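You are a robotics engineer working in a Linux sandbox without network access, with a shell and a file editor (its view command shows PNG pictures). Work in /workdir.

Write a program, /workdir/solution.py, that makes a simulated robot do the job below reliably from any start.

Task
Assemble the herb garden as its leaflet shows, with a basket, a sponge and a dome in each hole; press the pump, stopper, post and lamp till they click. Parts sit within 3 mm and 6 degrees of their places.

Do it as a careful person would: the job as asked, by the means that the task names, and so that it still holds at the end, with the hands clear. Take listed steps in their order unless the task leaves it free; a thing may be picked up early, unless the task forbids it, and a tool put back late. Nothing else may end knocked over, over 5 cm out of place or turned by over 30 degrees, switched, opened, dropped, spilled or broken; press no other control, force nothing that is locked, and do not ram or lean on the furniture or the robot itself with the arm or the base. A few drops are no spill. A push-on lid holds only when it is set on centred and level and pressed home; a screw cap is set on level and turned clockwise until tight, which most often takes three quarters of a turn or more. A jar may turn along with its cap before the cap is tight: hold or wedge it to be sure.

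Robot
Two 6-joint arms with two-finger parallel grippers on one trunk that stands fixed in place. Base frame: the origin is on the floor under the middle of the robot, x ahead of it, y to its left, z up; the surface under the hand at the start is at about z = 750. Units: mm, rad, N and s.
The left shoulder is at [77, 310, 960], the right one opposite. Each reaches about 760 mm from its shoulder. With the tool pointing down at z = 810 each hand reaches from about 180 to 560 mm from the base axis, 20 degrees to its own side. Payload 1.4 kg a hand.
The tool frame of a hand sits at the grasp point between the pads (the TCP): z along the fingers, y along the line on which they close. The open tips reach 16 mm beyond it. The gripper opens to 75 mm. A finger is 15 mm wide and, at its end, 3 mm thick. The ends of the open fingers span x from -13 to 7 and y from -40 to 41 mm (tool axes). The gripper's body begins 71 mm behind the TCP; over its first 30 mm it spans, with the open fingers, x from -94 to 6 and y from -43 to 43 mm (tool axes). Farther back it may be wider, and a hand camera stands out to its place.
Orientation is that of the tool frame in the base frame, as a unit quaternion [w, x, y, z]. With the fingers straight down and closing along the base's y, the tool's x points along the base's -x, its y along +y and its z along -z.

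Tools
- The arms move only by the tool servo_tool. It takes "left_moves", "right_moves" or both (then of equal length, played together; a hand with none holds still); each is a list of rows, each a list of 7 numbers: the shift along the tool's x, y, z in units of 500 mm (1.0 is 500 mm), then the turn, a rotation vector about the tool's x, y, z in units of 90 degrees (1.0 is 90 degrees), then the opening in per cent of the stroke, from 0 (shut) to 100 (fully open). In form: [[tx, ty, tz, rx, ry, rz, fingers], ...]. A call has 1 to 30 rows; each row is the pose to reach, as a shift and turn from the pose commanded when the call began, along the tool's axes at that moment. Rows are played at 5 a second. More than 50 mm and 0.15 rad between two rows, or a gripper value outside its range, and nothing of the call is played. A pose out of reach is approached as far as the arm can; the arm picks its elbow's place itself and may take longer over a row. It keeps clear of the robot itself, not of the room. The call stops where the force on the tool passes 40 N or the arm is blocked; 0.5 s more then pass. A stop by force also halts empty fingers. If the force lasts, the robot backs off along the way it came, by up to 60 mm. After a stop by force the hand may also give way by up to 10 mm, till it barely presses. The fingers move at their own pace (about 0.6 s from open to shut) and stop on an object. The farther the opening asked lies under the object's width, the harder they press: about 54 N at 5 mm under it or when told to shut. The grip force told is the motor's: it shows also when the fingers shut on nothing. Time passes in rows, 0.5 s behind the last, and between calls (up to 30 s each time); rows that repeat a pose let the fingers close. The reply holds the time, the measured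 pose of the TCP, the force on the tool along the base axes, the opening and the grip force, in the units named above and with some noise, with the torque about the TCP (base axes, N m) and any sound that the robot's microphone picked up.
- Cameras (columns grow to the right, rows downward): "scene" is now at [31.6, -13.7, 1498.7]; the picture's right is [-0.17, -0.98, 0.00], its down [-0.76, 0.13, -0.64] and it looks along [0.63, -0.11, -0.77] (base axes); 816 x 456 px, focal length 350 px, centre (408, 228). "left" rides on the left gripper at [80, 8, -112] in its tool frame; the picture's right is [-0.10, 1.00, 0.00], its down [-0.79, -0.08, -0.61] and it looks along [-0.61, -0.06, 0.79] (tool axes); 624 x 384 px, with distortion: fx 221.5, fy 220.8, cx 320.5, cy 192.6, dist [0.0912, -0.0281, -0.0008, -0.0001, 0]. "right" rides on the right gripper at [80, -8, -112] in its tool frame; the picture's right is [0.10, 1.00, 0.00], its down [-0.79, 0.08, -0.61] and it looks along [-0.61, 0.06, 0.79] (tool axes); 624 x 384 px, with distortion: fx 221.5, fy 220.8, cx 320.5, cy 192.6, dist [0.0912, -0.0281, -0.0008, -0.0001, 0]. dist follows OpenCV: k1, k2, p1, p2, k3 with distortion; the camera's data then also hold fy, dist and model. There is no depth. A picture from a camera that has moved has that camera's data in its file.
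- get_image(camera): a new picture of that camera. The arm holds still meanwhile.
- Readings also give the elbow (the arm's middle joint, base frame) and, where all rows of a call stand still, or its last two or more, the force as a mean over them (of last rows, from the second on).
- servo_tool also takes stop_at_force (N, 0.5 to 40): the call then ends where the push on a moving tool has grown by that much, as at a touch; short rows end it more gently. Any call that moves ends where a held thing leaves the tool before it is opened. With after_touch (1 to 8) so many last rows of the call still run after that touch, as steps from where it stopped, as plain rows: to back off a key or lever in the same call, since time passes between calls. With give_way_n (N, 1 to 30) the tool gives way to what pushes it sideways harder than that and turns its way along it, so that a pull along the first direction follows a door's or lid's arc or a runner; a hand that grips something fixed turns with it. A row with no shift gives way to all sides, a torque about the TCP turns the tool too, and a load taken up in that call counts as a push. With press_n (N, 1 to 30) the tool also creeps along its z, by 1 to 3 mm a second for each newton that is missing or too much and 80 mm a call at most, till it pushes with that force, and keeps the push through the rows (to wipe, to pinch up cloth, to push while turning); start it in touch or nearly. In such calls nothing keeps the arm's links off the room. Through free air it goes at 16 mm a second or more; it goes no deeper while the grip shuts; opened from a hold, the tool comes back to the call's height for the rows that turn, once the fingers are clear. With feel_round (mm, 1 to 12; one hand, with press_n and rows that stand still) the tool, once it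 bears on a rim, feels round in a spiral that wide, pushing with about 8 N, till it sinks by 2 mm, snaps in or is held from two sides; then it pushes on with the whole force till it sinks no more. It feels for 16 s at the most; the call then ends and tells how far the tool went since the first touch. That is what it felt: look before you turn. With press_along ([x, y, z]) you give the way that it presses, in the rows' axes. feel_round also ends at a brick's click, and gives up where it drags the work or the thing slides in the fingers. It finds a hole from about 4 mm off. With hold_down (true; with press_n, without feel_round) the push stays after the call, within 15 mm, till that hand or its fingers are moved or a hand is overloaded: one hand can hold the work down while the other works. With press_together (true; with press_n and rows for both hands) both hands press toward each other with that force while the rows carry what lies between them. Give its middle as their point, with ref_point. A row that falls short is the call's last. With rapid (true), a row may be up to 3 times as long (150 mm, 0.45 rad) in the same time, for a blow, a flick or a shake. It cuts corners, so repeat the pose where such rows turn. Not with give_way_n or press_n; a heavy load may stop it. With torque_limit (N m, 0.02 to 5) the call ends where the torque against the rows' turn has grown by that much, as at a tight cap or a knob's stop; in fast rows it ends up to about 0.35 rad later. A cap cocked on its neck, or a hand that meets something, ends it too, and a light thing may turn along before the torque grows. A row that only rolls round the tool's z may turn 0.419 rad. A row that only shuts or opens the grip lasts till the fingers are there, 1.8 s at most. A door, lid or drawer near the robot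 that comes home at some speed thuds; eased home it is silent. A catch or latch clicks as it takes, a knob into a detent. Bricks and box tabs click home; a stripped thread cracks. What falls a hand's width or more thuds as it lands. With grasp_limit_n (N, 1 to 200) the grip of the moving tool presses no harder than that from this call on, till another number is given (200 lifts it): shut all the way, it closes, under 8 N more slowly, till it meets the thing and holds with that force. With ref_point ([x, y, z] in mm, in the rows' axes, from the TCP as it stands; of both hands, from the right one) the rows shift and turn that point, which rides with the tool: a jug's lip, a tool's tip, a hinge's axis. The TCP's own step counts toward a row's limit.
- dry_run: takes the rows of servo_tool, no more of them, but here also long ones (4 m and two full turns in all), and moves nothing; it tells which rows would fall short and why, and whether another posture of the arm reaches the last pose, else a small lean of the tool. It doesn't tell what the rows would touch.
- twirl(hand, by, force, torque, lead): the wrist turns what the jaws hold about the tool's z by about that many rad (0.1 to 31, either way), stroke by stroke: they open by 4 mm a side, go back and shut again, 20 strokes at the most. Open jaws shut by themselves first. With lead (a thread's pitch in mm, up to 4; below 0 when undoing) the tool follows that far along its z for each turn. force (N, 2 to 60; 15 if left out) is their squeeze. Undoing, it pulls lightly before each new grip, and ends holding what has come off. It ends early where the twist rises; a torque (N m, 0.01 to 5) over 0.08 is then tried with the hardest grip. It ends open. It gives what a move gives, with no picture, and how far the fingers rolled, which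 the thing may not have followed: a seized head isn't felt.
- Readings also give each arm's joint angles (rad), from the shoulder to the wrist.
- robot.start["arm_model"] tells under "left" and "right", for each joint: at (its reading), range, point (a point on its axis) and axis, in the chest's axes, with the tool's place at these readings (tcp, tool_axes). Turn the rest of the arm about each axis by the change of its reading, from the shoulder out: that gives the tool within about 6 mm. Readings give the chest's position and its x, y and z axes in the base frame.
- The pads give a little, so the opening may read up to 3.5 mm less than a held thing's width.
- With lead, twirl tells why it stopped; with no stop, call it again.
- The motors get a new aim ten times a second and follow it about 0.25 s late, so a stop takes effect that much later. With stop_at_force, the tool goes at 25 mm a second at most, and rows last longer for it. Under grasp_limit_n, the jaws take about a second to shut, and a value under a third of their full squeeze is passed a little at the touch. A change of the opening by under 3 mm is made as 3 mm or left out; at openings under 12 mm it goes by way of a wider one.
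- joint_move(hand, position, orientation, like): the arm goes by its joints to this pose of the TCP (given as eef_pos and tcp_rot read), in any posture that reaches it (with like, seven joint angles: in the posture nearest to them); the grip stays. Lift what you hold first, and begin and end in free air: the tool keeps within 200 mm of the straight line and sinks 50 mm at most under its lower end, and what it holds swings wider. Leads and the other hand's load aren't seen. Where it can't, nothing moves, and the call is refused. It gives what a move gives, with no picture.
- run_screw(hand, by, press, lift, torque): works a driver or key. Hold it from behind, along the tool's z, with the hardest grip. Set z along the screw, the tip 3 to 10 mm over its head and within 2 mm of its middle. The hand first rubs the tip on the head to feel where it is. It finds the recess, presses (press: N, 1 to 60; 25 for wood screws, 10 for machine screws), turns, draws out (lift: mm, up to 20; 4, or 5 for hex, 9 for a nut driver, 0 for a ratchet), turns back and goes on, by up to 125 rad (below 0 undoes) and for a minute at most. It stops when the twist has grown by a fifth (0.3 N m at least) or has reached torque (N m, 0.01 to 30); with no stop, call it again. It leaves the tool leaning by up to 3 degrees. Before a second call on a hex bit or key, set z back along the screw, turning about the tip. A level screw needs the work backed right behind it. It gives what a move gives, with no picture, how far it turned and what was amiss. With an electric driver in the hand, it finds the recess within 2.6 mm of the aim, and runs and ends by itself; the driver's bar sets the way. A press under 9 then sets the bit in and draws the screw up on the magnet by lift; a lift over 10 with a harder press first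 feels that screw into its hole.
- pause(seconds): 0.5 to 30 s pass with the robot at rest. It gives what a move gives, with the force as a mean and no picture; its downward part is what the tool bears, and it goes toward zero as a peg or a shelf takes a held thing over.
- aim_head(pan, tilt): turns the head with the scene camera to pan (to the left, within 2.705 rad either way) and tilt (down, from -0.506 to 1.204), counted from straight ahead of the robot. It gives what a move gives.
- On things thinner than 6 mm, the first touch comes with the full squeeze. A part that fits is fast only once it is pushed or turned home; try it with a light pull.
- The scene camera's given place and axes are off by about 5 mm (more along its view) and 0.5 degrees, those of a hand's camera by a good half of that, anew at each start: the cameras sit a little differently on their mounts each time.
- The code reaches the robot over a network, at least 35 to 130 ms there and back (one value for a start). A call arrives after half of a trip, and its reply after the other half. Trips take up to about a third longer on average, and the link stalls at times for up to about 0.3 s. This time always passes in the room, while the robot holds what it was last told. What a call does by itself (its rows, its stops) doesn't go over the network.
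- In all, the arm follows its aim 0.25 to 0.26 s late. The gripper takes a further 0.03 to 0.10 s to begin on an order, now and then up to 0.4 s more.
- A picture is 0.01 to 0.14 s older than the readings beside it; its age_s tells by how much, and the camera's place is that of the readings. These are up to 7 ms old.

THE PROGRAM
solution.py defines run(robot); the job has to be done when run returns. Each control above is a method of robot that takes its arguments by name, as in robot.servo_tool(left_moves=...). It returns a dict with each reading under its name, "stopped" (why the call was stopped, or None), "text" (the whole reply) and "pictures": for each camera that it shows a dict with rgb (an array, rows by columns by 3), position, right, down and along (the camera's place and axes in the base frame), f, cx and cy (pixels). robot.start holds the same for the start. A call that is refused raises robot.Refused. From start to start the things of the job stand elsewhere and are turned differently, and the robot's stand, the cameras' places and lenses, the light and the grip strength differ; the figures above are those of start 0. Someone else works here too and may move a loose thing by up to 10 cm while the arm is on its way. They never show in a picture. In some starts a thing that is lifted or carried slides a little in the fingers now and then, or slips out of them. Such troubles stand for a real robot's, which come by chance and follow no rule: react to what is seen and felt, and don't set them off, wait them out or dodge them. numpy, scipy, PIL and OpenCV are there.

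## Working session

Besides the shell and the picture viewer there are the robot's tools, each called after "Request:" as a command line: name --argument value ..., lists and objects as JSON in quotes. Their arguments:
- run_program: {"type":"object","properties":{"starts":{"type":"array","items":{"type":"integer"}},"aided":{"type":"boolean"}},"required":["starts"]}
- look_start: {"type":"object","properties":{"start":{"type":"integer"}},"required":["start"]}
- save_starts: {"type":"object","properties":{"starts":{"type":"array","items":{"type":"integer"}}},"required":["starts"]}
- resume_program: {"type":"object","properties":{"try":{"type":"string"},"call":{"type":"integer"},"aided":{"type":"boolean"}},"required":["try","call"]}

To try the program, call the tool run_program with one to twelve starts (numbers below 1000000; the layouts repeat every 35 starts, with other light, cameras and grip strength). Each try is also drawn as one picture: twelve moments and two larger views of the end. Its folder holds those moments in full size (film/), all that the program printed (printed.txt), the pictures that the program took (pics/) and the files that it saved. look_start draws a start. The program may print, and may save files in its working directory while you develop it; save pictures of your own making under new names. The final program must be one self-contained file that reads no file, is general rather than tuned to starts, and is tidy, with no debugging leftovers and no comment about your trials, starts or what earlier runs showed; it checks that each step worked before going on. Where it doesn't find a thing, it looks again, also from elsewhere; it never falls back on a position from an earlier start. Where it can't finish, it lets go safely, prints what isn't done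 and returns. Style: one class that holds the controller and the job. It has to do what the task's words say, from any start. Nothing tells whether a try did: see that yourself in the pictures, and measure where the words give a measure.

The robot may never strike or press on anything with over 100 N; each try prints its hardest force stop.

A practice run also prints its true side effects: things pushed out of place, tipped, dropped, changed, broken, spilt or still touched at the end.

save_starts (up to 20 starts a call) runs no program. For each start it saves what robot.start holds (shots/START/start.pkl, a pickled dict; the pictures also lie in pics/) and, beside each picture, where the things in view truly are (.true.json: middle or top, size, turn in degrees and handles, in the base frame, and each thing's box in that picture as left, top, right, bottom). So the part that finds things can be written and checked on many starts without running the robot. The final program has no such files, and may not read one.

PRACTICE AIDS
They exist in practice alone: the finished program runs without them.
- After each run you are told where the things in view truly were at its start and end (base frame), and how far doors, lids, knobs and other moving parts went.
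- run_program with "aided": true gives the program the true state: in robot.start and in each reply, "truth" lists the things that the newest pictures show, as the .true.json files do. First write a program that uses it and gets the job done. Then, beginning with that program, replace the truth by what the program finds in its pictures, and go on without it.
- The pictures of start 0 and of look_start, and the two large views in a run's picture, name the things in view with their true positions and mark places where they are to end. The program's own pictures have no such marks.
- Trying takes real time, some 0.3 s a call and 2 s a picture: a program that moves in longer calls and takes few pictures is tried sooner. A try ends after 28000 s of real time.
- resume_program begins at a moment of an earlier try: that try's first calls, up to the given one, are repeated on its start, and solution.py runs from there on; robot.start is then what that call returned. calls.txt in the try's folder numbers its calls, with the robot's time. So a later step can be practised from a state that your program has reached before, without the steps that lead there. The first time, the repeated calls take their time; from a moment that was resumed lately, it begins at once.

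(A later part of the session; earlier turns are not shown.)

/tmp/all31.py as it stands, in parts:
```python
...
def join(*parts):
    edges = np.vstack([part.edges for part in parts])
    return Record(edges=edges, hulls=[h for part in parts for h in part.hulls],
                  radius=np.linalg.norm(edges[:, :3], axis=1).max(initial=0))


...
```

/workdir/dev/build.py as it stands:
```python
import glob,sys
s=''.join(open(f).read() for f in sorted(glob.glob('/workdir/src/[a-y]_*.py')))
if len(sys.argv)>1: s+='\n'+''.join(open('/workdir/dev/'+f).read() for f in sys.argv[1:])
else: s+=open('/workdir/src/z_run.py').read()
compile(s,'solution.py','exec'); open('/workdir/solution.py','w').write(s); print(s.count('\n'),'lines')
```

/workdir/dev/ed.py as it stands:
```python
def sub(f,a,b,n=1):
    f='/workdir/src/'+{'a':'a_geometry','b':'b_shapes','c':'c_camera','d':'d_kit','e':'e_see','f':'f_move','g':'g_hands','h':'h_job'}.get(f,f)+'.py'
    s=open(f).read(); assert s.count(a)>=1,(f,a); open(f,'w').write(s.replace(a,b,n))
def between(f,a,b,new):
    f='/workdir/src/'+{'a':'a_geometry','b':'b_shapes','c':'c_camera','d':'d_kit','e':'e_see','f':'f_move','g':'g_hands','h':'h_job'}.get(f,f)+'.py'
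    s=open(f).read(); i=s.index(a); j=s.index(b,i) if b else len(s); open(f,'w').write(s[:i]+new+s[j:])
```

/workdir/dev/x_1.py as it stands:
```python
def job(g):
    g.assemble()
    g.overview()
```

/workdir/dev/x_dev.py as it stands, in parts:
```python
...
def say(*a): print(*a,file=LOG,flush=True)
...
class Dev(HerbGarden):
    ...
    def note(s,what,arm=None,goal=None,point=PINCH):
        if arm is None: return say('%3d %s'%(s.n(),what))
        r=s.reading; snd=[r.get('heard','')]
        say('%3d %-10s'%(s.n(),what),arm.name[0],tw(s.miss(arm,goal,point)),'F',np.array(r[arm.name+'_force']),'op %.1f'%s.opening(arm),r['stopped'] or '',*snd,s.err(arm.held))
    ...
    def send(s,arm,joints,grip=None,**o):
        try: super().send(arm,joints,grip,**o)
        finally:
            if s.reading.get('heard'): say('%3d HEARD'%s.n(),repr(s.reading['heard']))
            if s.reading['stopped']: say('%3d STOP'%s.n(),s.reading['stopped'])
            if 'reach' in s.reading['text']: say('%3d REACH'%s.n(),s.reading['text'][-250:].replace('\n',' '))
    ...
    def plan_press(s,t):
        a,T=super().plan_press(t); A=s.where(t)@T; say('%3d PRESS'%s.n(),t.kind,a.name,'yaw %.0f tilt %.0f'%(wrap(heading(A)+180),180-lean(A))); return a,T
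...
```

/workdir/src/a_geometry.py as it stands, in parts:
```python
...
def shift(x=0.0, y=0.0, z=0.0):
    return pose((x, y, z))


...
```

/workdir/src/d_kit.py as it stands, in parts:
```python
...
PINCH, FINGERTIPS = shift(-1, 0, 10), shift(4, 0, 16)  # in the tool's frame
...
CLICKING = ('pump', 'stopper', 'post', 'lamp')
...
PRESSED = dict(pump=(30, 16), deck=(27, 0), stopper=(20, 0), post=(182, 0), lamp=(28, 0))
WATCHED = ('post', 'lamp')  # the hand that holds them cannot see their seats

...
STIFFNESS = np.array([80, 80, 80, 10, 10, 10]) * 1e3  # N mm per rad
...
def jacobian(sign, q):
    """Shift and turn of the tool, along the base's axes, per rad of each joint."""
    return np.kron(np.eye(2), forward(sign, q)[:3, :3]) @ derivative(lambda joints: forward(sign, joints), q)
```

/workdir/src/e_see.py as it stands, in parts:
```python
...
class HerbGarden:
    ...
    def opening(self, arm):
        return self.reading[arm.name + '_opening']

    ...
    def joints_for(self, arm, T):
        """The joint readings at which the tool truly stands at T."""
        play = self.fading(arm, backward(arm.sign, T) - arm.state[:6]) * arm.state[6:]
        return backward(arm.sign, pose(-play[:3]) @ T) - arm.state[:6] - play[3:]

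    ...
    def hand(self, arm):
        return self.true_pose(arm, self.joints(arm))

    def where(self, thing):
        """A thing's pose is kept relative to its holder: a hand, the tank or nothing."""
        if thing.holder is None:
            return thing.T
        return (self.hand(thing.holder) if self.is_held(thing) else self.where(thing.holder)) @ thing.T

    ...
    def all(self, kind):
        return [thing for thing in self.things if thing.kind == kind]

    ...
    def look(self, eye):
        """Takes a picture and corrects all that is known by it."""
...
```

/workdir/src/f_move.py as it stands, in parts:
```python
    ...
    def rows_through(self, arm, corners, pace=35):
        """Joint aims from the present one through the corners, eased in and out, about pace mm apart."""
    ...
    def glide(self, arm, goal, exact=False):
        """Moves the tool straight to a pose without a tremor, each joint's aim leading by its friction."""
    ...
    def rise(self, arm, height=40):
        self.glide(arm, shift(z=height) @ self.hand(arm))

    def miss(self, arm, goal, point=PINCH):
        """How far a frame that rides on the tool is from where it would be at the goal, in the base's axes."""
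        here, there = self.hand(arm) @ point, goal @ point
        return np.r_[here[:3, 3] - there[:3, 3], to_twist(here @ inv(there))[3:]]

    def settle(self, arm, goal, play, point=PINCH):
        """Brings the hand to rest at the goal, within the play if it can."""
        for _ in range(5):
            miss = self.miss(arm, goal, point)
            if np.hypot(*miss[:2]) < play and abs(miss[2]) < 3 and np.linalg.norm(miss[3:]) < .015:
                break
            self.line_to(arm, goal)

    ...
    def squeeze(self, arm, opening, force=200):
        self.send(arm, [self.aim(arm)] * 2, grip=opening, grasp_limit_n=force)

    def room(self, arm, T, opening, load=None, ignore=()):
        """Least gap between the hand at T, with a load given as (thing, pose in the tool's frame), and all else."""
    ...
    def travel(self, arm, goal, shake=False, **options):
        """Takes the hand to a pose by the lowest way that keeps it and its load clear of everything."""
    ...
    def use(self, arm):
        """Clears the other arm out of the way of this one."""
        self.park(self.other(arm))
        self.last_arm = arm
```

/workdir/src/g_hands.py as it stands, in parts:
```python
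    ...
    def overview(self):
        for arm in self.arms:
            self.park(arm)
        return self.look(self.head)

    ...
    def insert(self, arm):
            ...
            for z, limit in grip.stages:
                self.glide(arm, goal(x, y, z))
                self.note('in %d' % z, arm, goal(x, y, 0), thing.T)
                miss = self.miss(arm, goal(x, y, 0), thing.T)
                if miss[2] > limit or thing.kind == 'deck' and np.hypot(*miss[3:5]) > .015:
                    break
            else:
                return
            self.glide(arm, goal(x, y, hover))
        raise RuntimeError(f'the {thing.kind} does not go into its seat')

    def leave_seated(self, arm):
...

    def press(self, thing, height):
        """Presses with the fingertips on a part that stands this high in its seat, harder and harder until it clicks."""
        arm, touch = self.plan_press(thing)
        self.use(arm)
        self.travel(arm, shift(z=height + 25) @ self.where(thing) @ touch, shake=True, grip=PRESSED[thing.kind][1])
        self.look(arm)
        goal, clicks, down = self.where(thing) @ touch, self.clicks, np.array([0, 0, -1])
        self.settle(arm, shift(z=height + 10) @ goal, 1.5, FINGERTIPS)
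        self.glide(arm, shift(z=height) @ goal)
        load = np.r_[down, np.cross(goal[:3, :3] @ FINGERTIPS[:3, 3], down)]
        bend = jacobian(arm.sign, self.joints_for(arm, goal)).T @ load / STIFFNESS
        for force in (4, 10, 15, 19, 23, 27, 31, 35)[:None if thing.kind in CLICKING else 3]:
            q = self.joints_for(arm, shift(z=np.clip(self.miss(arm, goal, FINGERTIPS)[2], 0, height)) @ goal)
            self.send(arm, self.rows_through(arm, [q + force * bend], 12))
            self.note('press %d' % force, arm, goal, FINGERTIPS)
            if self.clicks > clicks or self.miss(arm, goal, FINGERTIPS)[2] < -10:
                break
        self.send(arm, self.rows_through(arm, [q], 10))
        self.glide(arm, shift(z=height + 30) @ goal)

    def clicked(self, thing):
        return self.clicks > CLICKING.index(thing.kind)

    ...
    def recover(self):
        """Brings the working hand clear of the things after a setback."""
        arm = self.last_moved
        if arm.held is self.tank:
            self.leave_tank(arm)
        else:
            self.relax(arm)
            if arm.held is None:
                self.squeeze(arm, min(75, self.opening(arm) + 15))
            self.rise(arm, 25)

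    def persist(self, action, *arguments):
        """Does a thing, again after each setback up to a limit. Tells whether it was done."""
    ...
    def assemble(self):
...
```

View /workdir/dev/m.png

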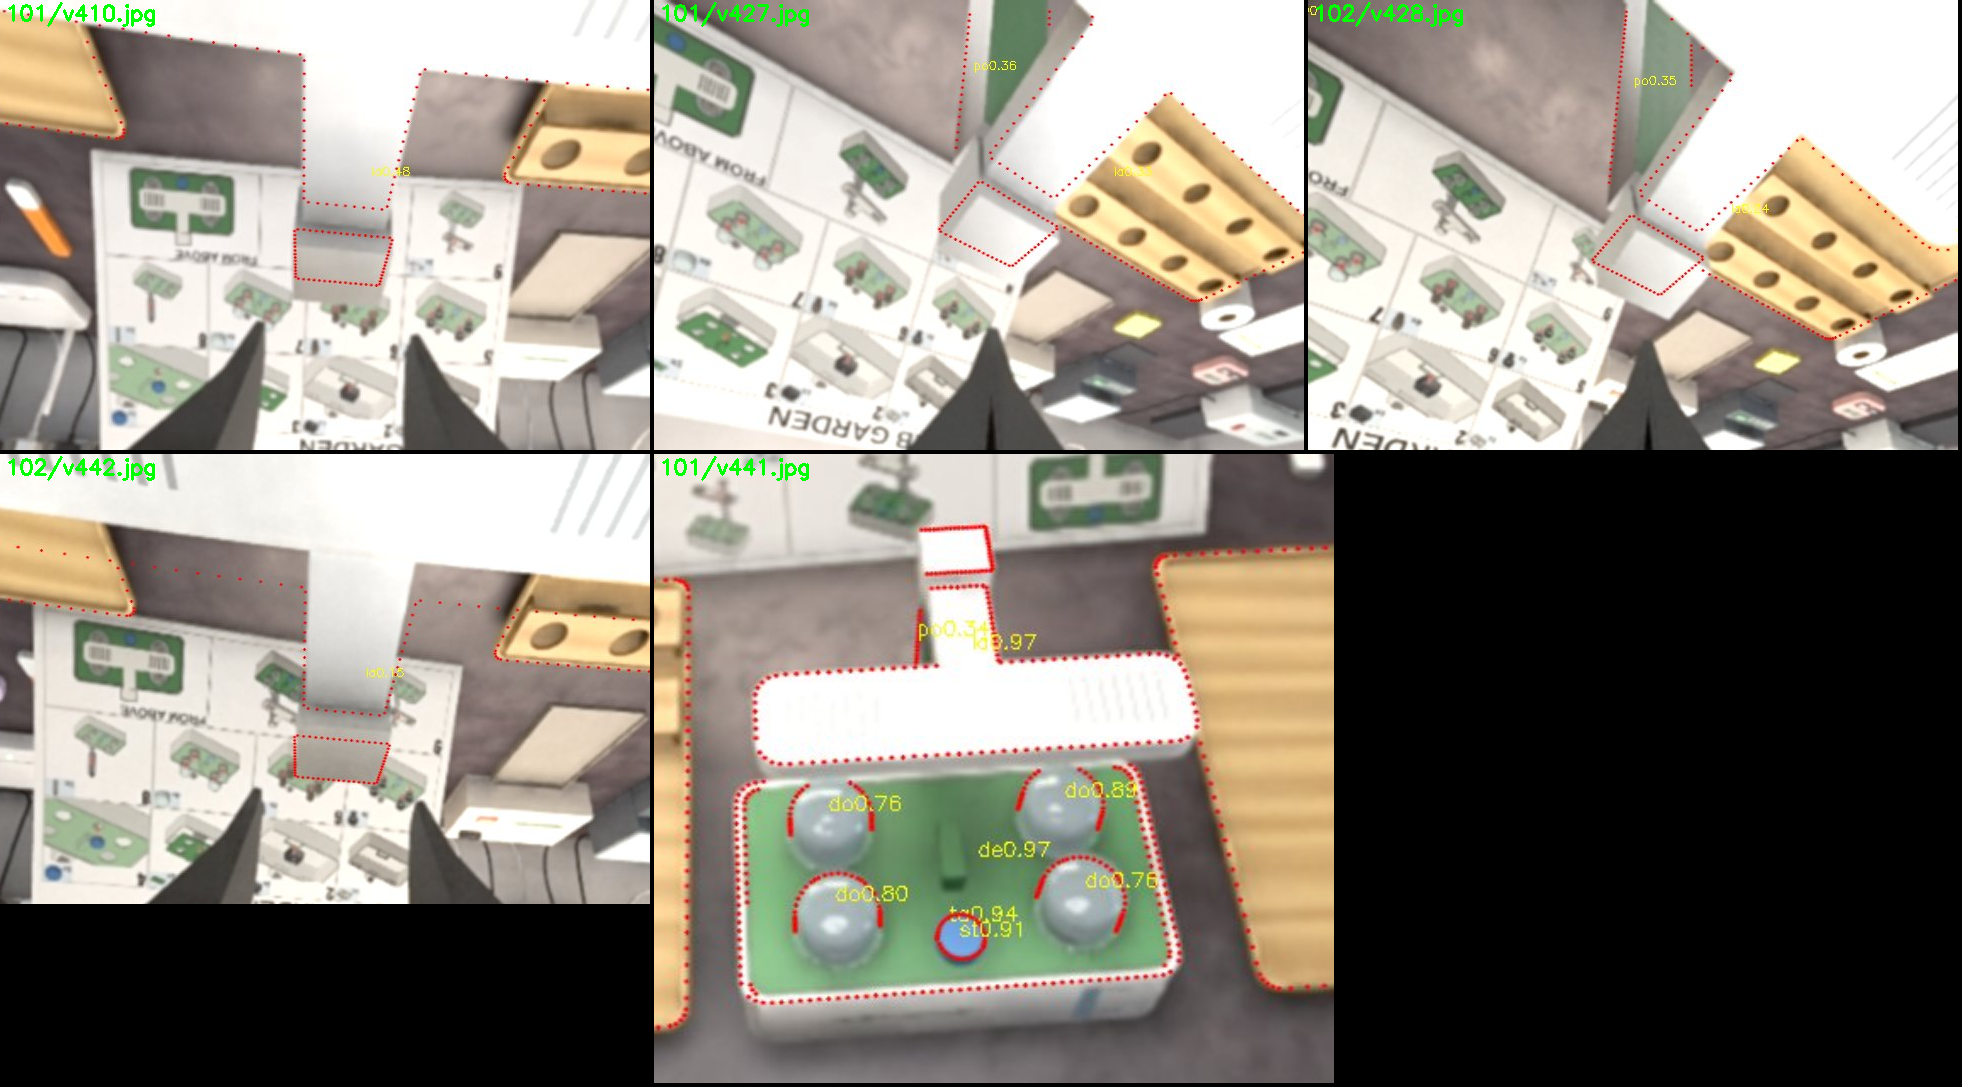

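```bash
cd /workdir/dev; cat ed.py; ls ../runs/016_start10*/state*lamp*; grep -E ' in (12|3) ' ../runs/016_start10*/dev.txt | sed 's/  */ /g' | cut -c18-120 | head -12
python3 - <<'E'
from ed import *
between('g','    def press(self, thing, height):','    def clicked(self, thing):','''    def bear_down(self, arm, goal, point, height, forces=PUSHES):
        """Pushes a frame that rides on the tool down toward its place at the goal, harder and harder until a click."""
        clicks, down = self.clicks, np.array([0, 0, -1])
        load = np.r_[down, np.cross(goal[:3, :3] @ point[:3, 3], down)]
        bend = jacobian(arm.sign, self.joints_for(arm, goal)).T @ load / STIFFNESS
        for force in forces:
            q = self.joints_for(arm, shift(z=np.clip(self.miss(arm, goal, point)[2], 0, height)) @ goal)
            self.send(arm, self.rows_through(arm, [q + force * bend], 12))
            self.note('press %d' % force, arm, goal, point)
            if self.clicks > clicks or self.miss(arm, goal, point)[2] < -10:
                break
        self.send(arm, self.rows_through(arm, [q], 10))
        self.note('eased', arm, goal, point)

    def press(self, thing, height):
        """Presses with the fingertips on a part that stands this high in its seat."""
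        arm, touch = self.plan_press(thing)
        self.use(arm)
        self.travel(arm, shift(z=height + 25) @ self.where(thing) @ touch, shake=True, grip=PRESSED[thing.kind][1])
        self.look(arm)
        goal = self.where(thing) @ touch
        self.settle(arm, shift(z=height + 10) @ goal, 1.5, FINGERTIPS)
        self.glide(arm, shift(z=height) @ goal)
        self.bear_down(arm, goal, FINGERTIPS, height, PUSHES if thing.kind in CLICKING else PUSHES[:3])
        self.glide(arm, shift(z=height + 30) @ goal)

''')
sub('g','''            else:
                return
            self.glide(arm, goal(x, y, hover))''','''            else:
                if thing.kind == 'lamp':
                    self.bear_down(arm, goal(x, y, 0), thing.T, grip.proud)
                return
            self.glide(arm, goal(x, y, hover))''')
sub('d',"WATCHED = ","PUSHES = (4, 10, 15, 19, 23, 27, 31, 35)\nWATCHED = ")
E
cat > x_r.py <<'E'
import glob
def job(g):
    import json
    cfg=json.load(open('/workdir/dev/resume.json'))
    t=g.robot.start['time_s']
    best=None
    for f in cfg:
        d=os.path.dirname(f); n=int(os.path.basename(f).split('_')[1])
        log=pickle.load(open(d+'/log.pkl','rb'))[1]
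        base=0
        c=[c for _,_,c in log[:n] if 'right_eef_pos' in c][-1]
        e=np.abs(np.r_[c['right_eef_pos'],c['left_eef_pos']]-np.r_[g.robot.start['right_eef_pos'],g.robot.start['left_eef_pos']]).max() if 'right_eef_pos' in g.robot.start else 0
        if best is None or e<best[0]: best=(e,f)
    say('resume',best); g.load(best[1]); g.assemble(); g.overview()
E
sed -i 's/; t=g.robot.start\[.time_s.\]//; /t=g.robot.start\[.time_s.\]/d' x_r.py
python3 -c "
import json,glob
fs=[sorted(glob.glob(f'/workdir/runs/016_start{s}/state*lamp.pkl'))[0] for s in (101,102,103,104)]
json.dump(fs,open('resume.json','w')); print(fs)"
python3 build.py x_dev.py x_r.py; for s in 102 103 104; do n=$(ls ../runs/016_start$s/state*lamp* | head -1 | sed 's/.*state_//; s/_.*//'); grep -E "^ *$n\b" ../runs/016_start$s/calls.txt | cut -c1-100; done; head -3 ../runs/016_start103/calls.txt | cut -c1-200
```

```text
def sub(f,a,b,n=1):
    f='/workdir/src/'+{'a':'a_geometry','b':'b_shapes','c':'c_camera','d':'d_kit','e':'e_see','f':'f_move','g':'g_hands','h':'h_job'}.get(f,f)+'.py'
    s=open(f).read(); assert s.count(a)>=1,(f,a); open(f,'w').write(s.replace(a,b,n))
def between(f,a,b,new):
    f='/workdir/src/'+{'a':'a_geometry','b':'b_shapes','c':'c_camera','d':'d_kit','e':'e_see','f':'f_move','g':'g_hands','h':'h_job'}.get(f,f)+'.py'
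    s=open(f).read(); i=s.index(a); j=s.index(b,i) if b else len(s); open(f,'w').write(s[:i]+new+s[j:])
../runs/016_start101/state_385_lamp.pkl
../runs/016_start102/state_384_lamp.pkl
../runs/016_start102/state_440_lamp.pkl
../runs/016_start102/state_445_lamp.pkl
../runs/016_start102/state_467_lamp.pkl
../runs/016_start102/state_491_lamp.pkl
../runs/016_start102/state_515_lamp.pkl
../runs/016_start103/state_360_lamp.pkl
../runs/016_start103/state_403_lamp.pkl
../runs/016_start103/state_408_lamp.pkl
../runs/016_start103/state_411_lamp.pkl
../runs/016_start103/state_414_lamp.pkl
../runs/016_start103/state_417_lamp.pkl
../runs/016_start104/state_376_lamp.pkl
../runs/016_start104/state_422_lamp.pkl
../runs/016_start104/state_427_lamp.pkl
../runs/016_start104/state_432_lamp.pkl
../runs/016_start104/state_435_lamp.pkl
../runs/016_start104/state_438_lamp.pkl
101/dev.txt:367 in 12 r [ 0.2 0.3 12.5 | 0.1 -0.0 0.0] F [4.1 2.6 1.5] op 26.5 ERR [0.6 0.8 0. ]
101/dev.txt:368 in 3 r [ -0.3 0.1 3.1 | 0.1 0.1 0.0] F [0.9 1.3 0.7] op 26.5 ERR [ 0.3 -0.4 -0.4]
101/dev.txt:405 in 12 r [ -0.2 -0.3 15.7 | 0.2 -0.4 -0.1] F [4.2 3.4 2.8] op 31.7 
102/dev.txt:365 in 12 r [ -0.6 -0.2 11.3 | -0.2 0.0 0.2] F [ 0.1 -0.5 2.4] op 26.4 ERR [-1.1 -0.7 -1.2]
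102/dev.txt:366 in 3 r [ -1.0 -0.3 0.7 | -0.1 0.1 0.1] F [2.7 1.5 1.7] op 26.4 ERR [-1.3 -1.1 -0.8]
102/dev.txt:406 in 12 r [ -0.3 -0.7 15.4 | 0.0 -0.6 0.1] F [2.1 1.3 2.3] op 31.6 
103/dev.txt:341 in 12 r [ -0.5 -0.8 10.6 | -0.3 0.1 -0.0] F [-0.3 0.8 1.3] op 26.5 ERR [-0.9 -1.2 1.1]
103/dev.txt:342 in 3 r [ -0.1 -0.4 3.2 | -0.3 -0.1 0.1] F [3. 0.2 3.9] op 26.5 ERR [-0.7 -0.7 1.7]
103/dev.txt:379 in 12 r [ -0.2 -0.1 17.3 | 0.0 -0.7 -0.3] F [3.3 0.9 3.8] op 31.6 
104/dev.txt:357 in 12 r [ -0.2 -0.2 11.4 | 0.1 -0.1 -0.0] F [3.6 2.9 1.3] op 26.3 ERR [ 0.2 -0.8 -1.1]
104/dev.txt:358 in 3 r [ -0.7 -0.6 1.7 | -0.0 -0.1 0.1] F [1.6 0.3 0.7] op 26.3 ERR [-0.2 -1. -1.8]
104/dev.txt:397 in 12 r [ 0.1 0.6 15.5 | 0.5 -0.4 -0.1] F [0.5 0.7 1.2] op 31.7 
['/workdir/runs/016_start101/state_385_lamp.pkl', '/workdir/runs/016_start102/state_384_lamp.pkl', '/workdir/runs/016_start103/state_360_lamp.pkl', '/workdir/runs/016_start104/state_376_lamp.pkl']
1582 lines
384 754.6 s servo_tool
360 710.4 s servo_tool
376 723.6 s servo_tool
1 3.0 s servo_tool
2 6.4 s servo_tool
3 6.5 s get_image
```

Request:
resume_program --try "016_start103" --call 360

```text
start 103: the program ran to its end; ended at 777 s after 34 calls; force stops 0; side effects: none; picture: runs/017_start103/film.png
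truly, at the start (base frame, mm): garden tank middle [489.0, -246.0, 798.0], turned -95.0 degrees; planting deck middle [348.0, -545.0, 787.0], turned -90.0 degrees; net basket middle [550.0, 171.0, 798.0], turned -90.0 degrees; seed sponge middle [478.0, 171.0, 802.0], turned -90.0 degrees; sprouting dome middle [402.0, 173.0, 792.0], turned -90.0 degrees; net basket middle [550.0, 100.0, 798.0], turned -90.0 degrees; seed sponge middle [478.0, 100.0, 802.0], turned -90.0 degrees; sprouting dome middle [402.0, 101.0, 792.0], turned -90.0 degrees; net basket middle [550.0, 29.0, 798.0], turned -90.0 degrees; seed sponge middle [478.0, 29.0, 802.0], turned -90.0 degrees; sprouting dome middle [402.0, 29.0, 792.0], turned -90.0 degrees; net basket middle [550.0, -42.0, 798.0], turned -90.0 degrees; seed sponge middle [478.0, -42.0, 802.0], turned -90.0 degrees; sprouting dome middle [402.0, -44.0, 792.0], turned -90.0 degrees; water pump middle [320.0, -5.0, 795.0], turned -90.0 degrees; filler stopper middle [320.0, 105.0, 784.0], turned -90.0 degrees
truly, at the end (base frame, mm): garden tank middle [346.0, -220.0, 798.0], turned -91.0 degrees; planting deck middle [331.0, -219.0, 831.0], turned -91.0 degrees; net basket middle [303.0, -153.0, 811.0], turned -136.0 degrees; seed sponge middle [360.0, -156.0, 818.0], turned -140.0 degrees; sprouting dome middle [304.0, -153.0, 841.0], turned -122.0 degrees; net basket middle [361.0, -155.0, 811.0], turned -133.0 degrees; seed sponge middle [303.0, -153.0, 818.0], turned -115.0 degrees; sprouting dome middle [361.0, -154.0, 841.0], turned -103.0 degrees; net basket middle [302.0, -284.0, 811.0], turned 167.0 degrees; seed sponge middle [359.0, -286.0, 818.0], turned -133.0 degrees; sprouting dome middle [302.0, -284.0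, 841.0], turned -30.0 degrees; net basket middle [359.0, -287.0, 811.0], turned -123.0 degrees; seed sponge middle [302.0, -284.0, 818.0], turned -132.0 degrees; sprouting dome middle [358.0, -285.0, 841.0], turned -90.0 degrees; filler stopper middle [289.0, -219.0, 825.0], turned -82.0 degrees; lamp post middle [414.0, -222.0, 916.0], turned -92.0 degrees
```

```bash
cd /workdir; grep -v ' look ' runs/017_start103/dev.txt | sed 's/  */ /g' | cut -c1-130 | head -32
```

```text
resume (np.float64(0.30000000000001137), '/workdir/runs/016_start103/state_360_lamp.pkl')
360 PLAN lamp right at [ 556.1 -545.1 774. ] to [ 416.3 -221.6 985. ] yaw -0 -> -2 tilt 30 30 0.0s
362 confirm lamp 0.70
364 confirm lamp 0.70
366 down r [ -2.3 -0.5 -3.4 | -0.1 0.2 -0.0] F [-1.8 1.8 2. ] op 51.5 
379 hover r [ 0.6 -0.1 -0.7 | -0.0 0.3 -0.1] F [ 1.5 1.4 -1. ] op 31.6 
380 in 12 r [ -0.7 -0.5 15.2 | -0.0 0.0 -0.1] F [3.9 0.7 2.6] op 31.6 
381 in 5 r [ 1.9 -0.1 13.6 | 0.1 -1.4 -0.2] F [2.5 0.8 6.8] op 31.6 
382 press 4 r [ -1.2 0.2 13.0 | -0.1 0.0 -0.1] F [-3.5 -0.2 -1. ] op 31.6 
383 press 10 r [ -2.3 -0.3 6.0 | -0.3 1.4 0.1] F [-1.6 0.6 2.7] op 31.6 
384 press 15 r [ -3.9 0.7 3.0 | -0.4 1.0 0.3] F [-1.8 -0.6 11.1] op 31.6 
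385 press 19 r [ -4.3 0.1 1.4 | -0.3 1.0 0.2] F [-1.1 0.2 15.3] op 31.6 
386 HEARD 'snap'
386 press 23 r [ -6.1 -0.7 -6.0 | -0.5 2.1 0.1] F [ 0.1 0.4 18.6] op 31.6 snap 
387 eased r [ -0.9 -0.4 1.0 | -0.2 0.3 -0.0] F [-0.5 0. -2.7] op 31.6 
391 seated lamp 0.53 -> 0.53 [0. 0. 0.] [0. 0. 0.]
 true seat-part 
```

```bash
cd /workdir; p(){ awk -v a=$2 -v b=$3 '{n=$1+0; if(n>0)c=n} c>=a&&c<=b' runs/$1/dev.txt | sed 's/  */ /g' | cut -c1-140; }; p 016_start103 72 84; echo; p 016_start104 11 22; echo; p 016_start104 312 322; cat > dev/p.sh <<'E'
#!/bin/bash
awk -v a=$2 -v b=$3 '{n=$1+0; if(n>0)c=n} c>=a&&c<=b' /workdir/runs/$1*/dev.txt | grep -vE "${4:-zzzz}" | sed 's/  */ /g' | cut -c1-${5:-140} | head -70
E
chmod +x dev/p.sh
cat > dev/mv.py <<'E'
# true moves of things between calls
import pickle,sys,glob,numpy as np
for d in sorted(glob.glob('/workdir/runs/'+sys.argv[1]+'*')):
    st,log=pickle.load(open(d+'/log.pkl','rb')); prev=st['truth']; out=[]
    for i,(n,k,c) in enumerate(log):
        t=c.get('truth')
        if not t: continue
        hands=[np.array(c[a+'_eef_pos']) for a in ('left','right') if a+'_eef_pos' in c] or hands
        if len(t)==len(prev) and all(a['name']==b['name'] for a,b in zip(t,prev)):
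            for a,b in zip(prev,t):
                m=np.linalg.norm(np.subtract(a['centre'],b['centre']))
                if m>6 and min(np.linalg.norm(h-b['centre']) for h in hands)>(130 if 'tank' in a['name'] or 'post' in a['name'] else 45) and abs(a['centre'][2]-b['centre'][2])<1000: out.append('%d %s %s->%s tilt %s'%(i+1,a['name'].split()[-1],np.int32(a['centre']),np.int32(b['centre']),b.get('tilt')))
        prev=t
    print('==',d.split('/')[-1]); print('\n'.join(out[:int(sys.argv[2]) if len(sys.argv)>2 else 8]))
E
python3 dev/mv.py 016
```

```text
 74 look r [ -0.2 0.6 -0.2 | -0.0 0.1 0.1] ta84 de66
 74 seated deck 0.74 -> 0.74 [0. 0. 0.] [0. 0. 0.]
 true seat-part ERR [ 0.1 0.3 -0. ]
 74 PLAN stopper right at [324.9 107.6 774. ] to [ 292. -217.4 815.5] yaw 60 -> 13 tilt 18 18 0.3s
 76 look r [ 3.8 -6.7 -3.4 | -1.3 -0.7 0.1] st00 ba12
 76 confirm stopper 0.01
 76 find stopper 0.87 [321.3 48.5 774. ] -0/0
 discover 0.2s
 76 SETBACK the stopper is not where it was
 79 PLAN stopper right at [321.3 48.5 774. ] to [ 291.8 -217.8 815.5] yaw -0 -> 14 tilt 0 0 0.2s
 81 look r [ 2.0 -0.6 -1.9 | -0.7 -0.5 0.1] ta86 de51
 81 confirm stopper 0.89
 83 down r [ -0.6 0.8 -0.9 | 0.1 0.1 -0.1] F [0.1 0.6 1.6] op 45.5 

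 14 look r [ -0.7 0.6 -0.9 | -0.2 0.2 0.2] ta71
 14 confirm tank 0.66
 16 down r [ -1.6 -1.0 -5.4 | 0.1 0.4 -0.0] F [4.2 3.8 0.8] op 38.0 
 17 SETBACK the fingers missed the tank
 20 slide right 10/10
 22 look r [ -0.0 0.6 -0.1 | -0.0 -0.0 -0.0] ta70
 22 confirm tank 0.65

314 look l [ 0.3 0.2 -0.3 | 0.1 0.0 0.1] ta58 de82 do66 ba43 sp72
314 seated dome 0.81 -> 0.81 [0. 0. 0.] [0. 0. 0.]
 true seat-part ERR [ 1.8 -1.4 0.2]
314 PLAN dome left at [349.9 107.7 774. ] to [ 248.9 -132.4 823.7] yaw -17 -> 30 tilt 0 0 0.2s
316 look l [ 0.6 -1.0 2.1 | -0.4 -0.2 0.3] ta68 po41 do27 do54 do35 do08
316 confirm dome 0.05
316 find dome 0.82 [293.1 140.4 774. ] 0/0
 discover 0.3s
316 SETBACK the dome is not where it was
319 PLAN dome left at [293.1 140.4 774. ] to [ 249. -132.5 823.8] yaw -30 -> -30 tilt 12 12 0.2s
321 look l [ -0.8 1.2 0.3 | 0.0 0.0 -0.0] ta80 de49 st79 do39 do73 ba54 sp60
321 confirm dome 0.80
== 016_start101
69 deck [ 348 -395  787]->[ 372 -377  787] tilt 0
242 sponge [ 363 -146  829]->[ 363 -146  818] tilt 0
259 sponge [ 303 -144  830]->[ 303 -146  818] tilt 0
276 basket [363 -10 818]->[361 -12 811] tilt 0
276 sponge [363 -13 824]->[361 -13 818] tilt 0
== 016_start102
448 dome [ 247 -113  841]->[ 252 -113  845] tilt 3
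448 dome [ 246 -245  841]->[ 252 -245  845] tilt 3
448 stopper [ 234 -179  825]->[ 238 -179  830] tilt 3
450 deck [ 281 -178  834]->[ 275 -178  831] tilt 0
450 dome [ 252 -113  845]->[ 244 -113  841] tilt 0
450 basket [ 250 -113  815]->[ 245 -113  811] tilt 0
450 sponge [ 250 -114  822]->[ 245 -113  818] tilt 0
450 dome [ 308 -112  842]->[536 -99 768] tilt 180
== 016_start103
75 stopper [320 105 784]->[318  49 784] tilt 0
199 sponge [ 361 -153  829]->[ 361 -154  818] tilt 0
217 sponge [ 302 -155  830]->[ 303 -153  818] tilt 1
== 016_start104
209 sponge [308   1 830]->[309  -1 818] tilt 0
227 sponge [254  -1 828]->[253  -2 818] tilt 0
247 sponge [ 309 -133  825]->[ 308 -134  818] tilt 0
264 sponge [ 249 -130  829]->[ 250 -132  818] tilt 0
300 dome [352 106 792]->[296 140 792] tilt 0
```

```bash
cd /workdir/dev; python3 - <<'E'
from ed import *
sub('g','''            if arm.held is None:
                self.squeeze(arm, min(75, self.opening(arm) + 15))
            self.rise(arm, 25)
''','''            if arm.held is None:
                self.squeeze(arm, min(75, self.opening(arm) + 15))
            if self.room(arm, self.hand(arm), self.opening(arm), arm.held and (arm.held, arm.held.T)) < 20:
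                self.rise(arm, 30)
''')
E
python3 build.py x_dev.py x_1.py
```

```text
1573 lines
```

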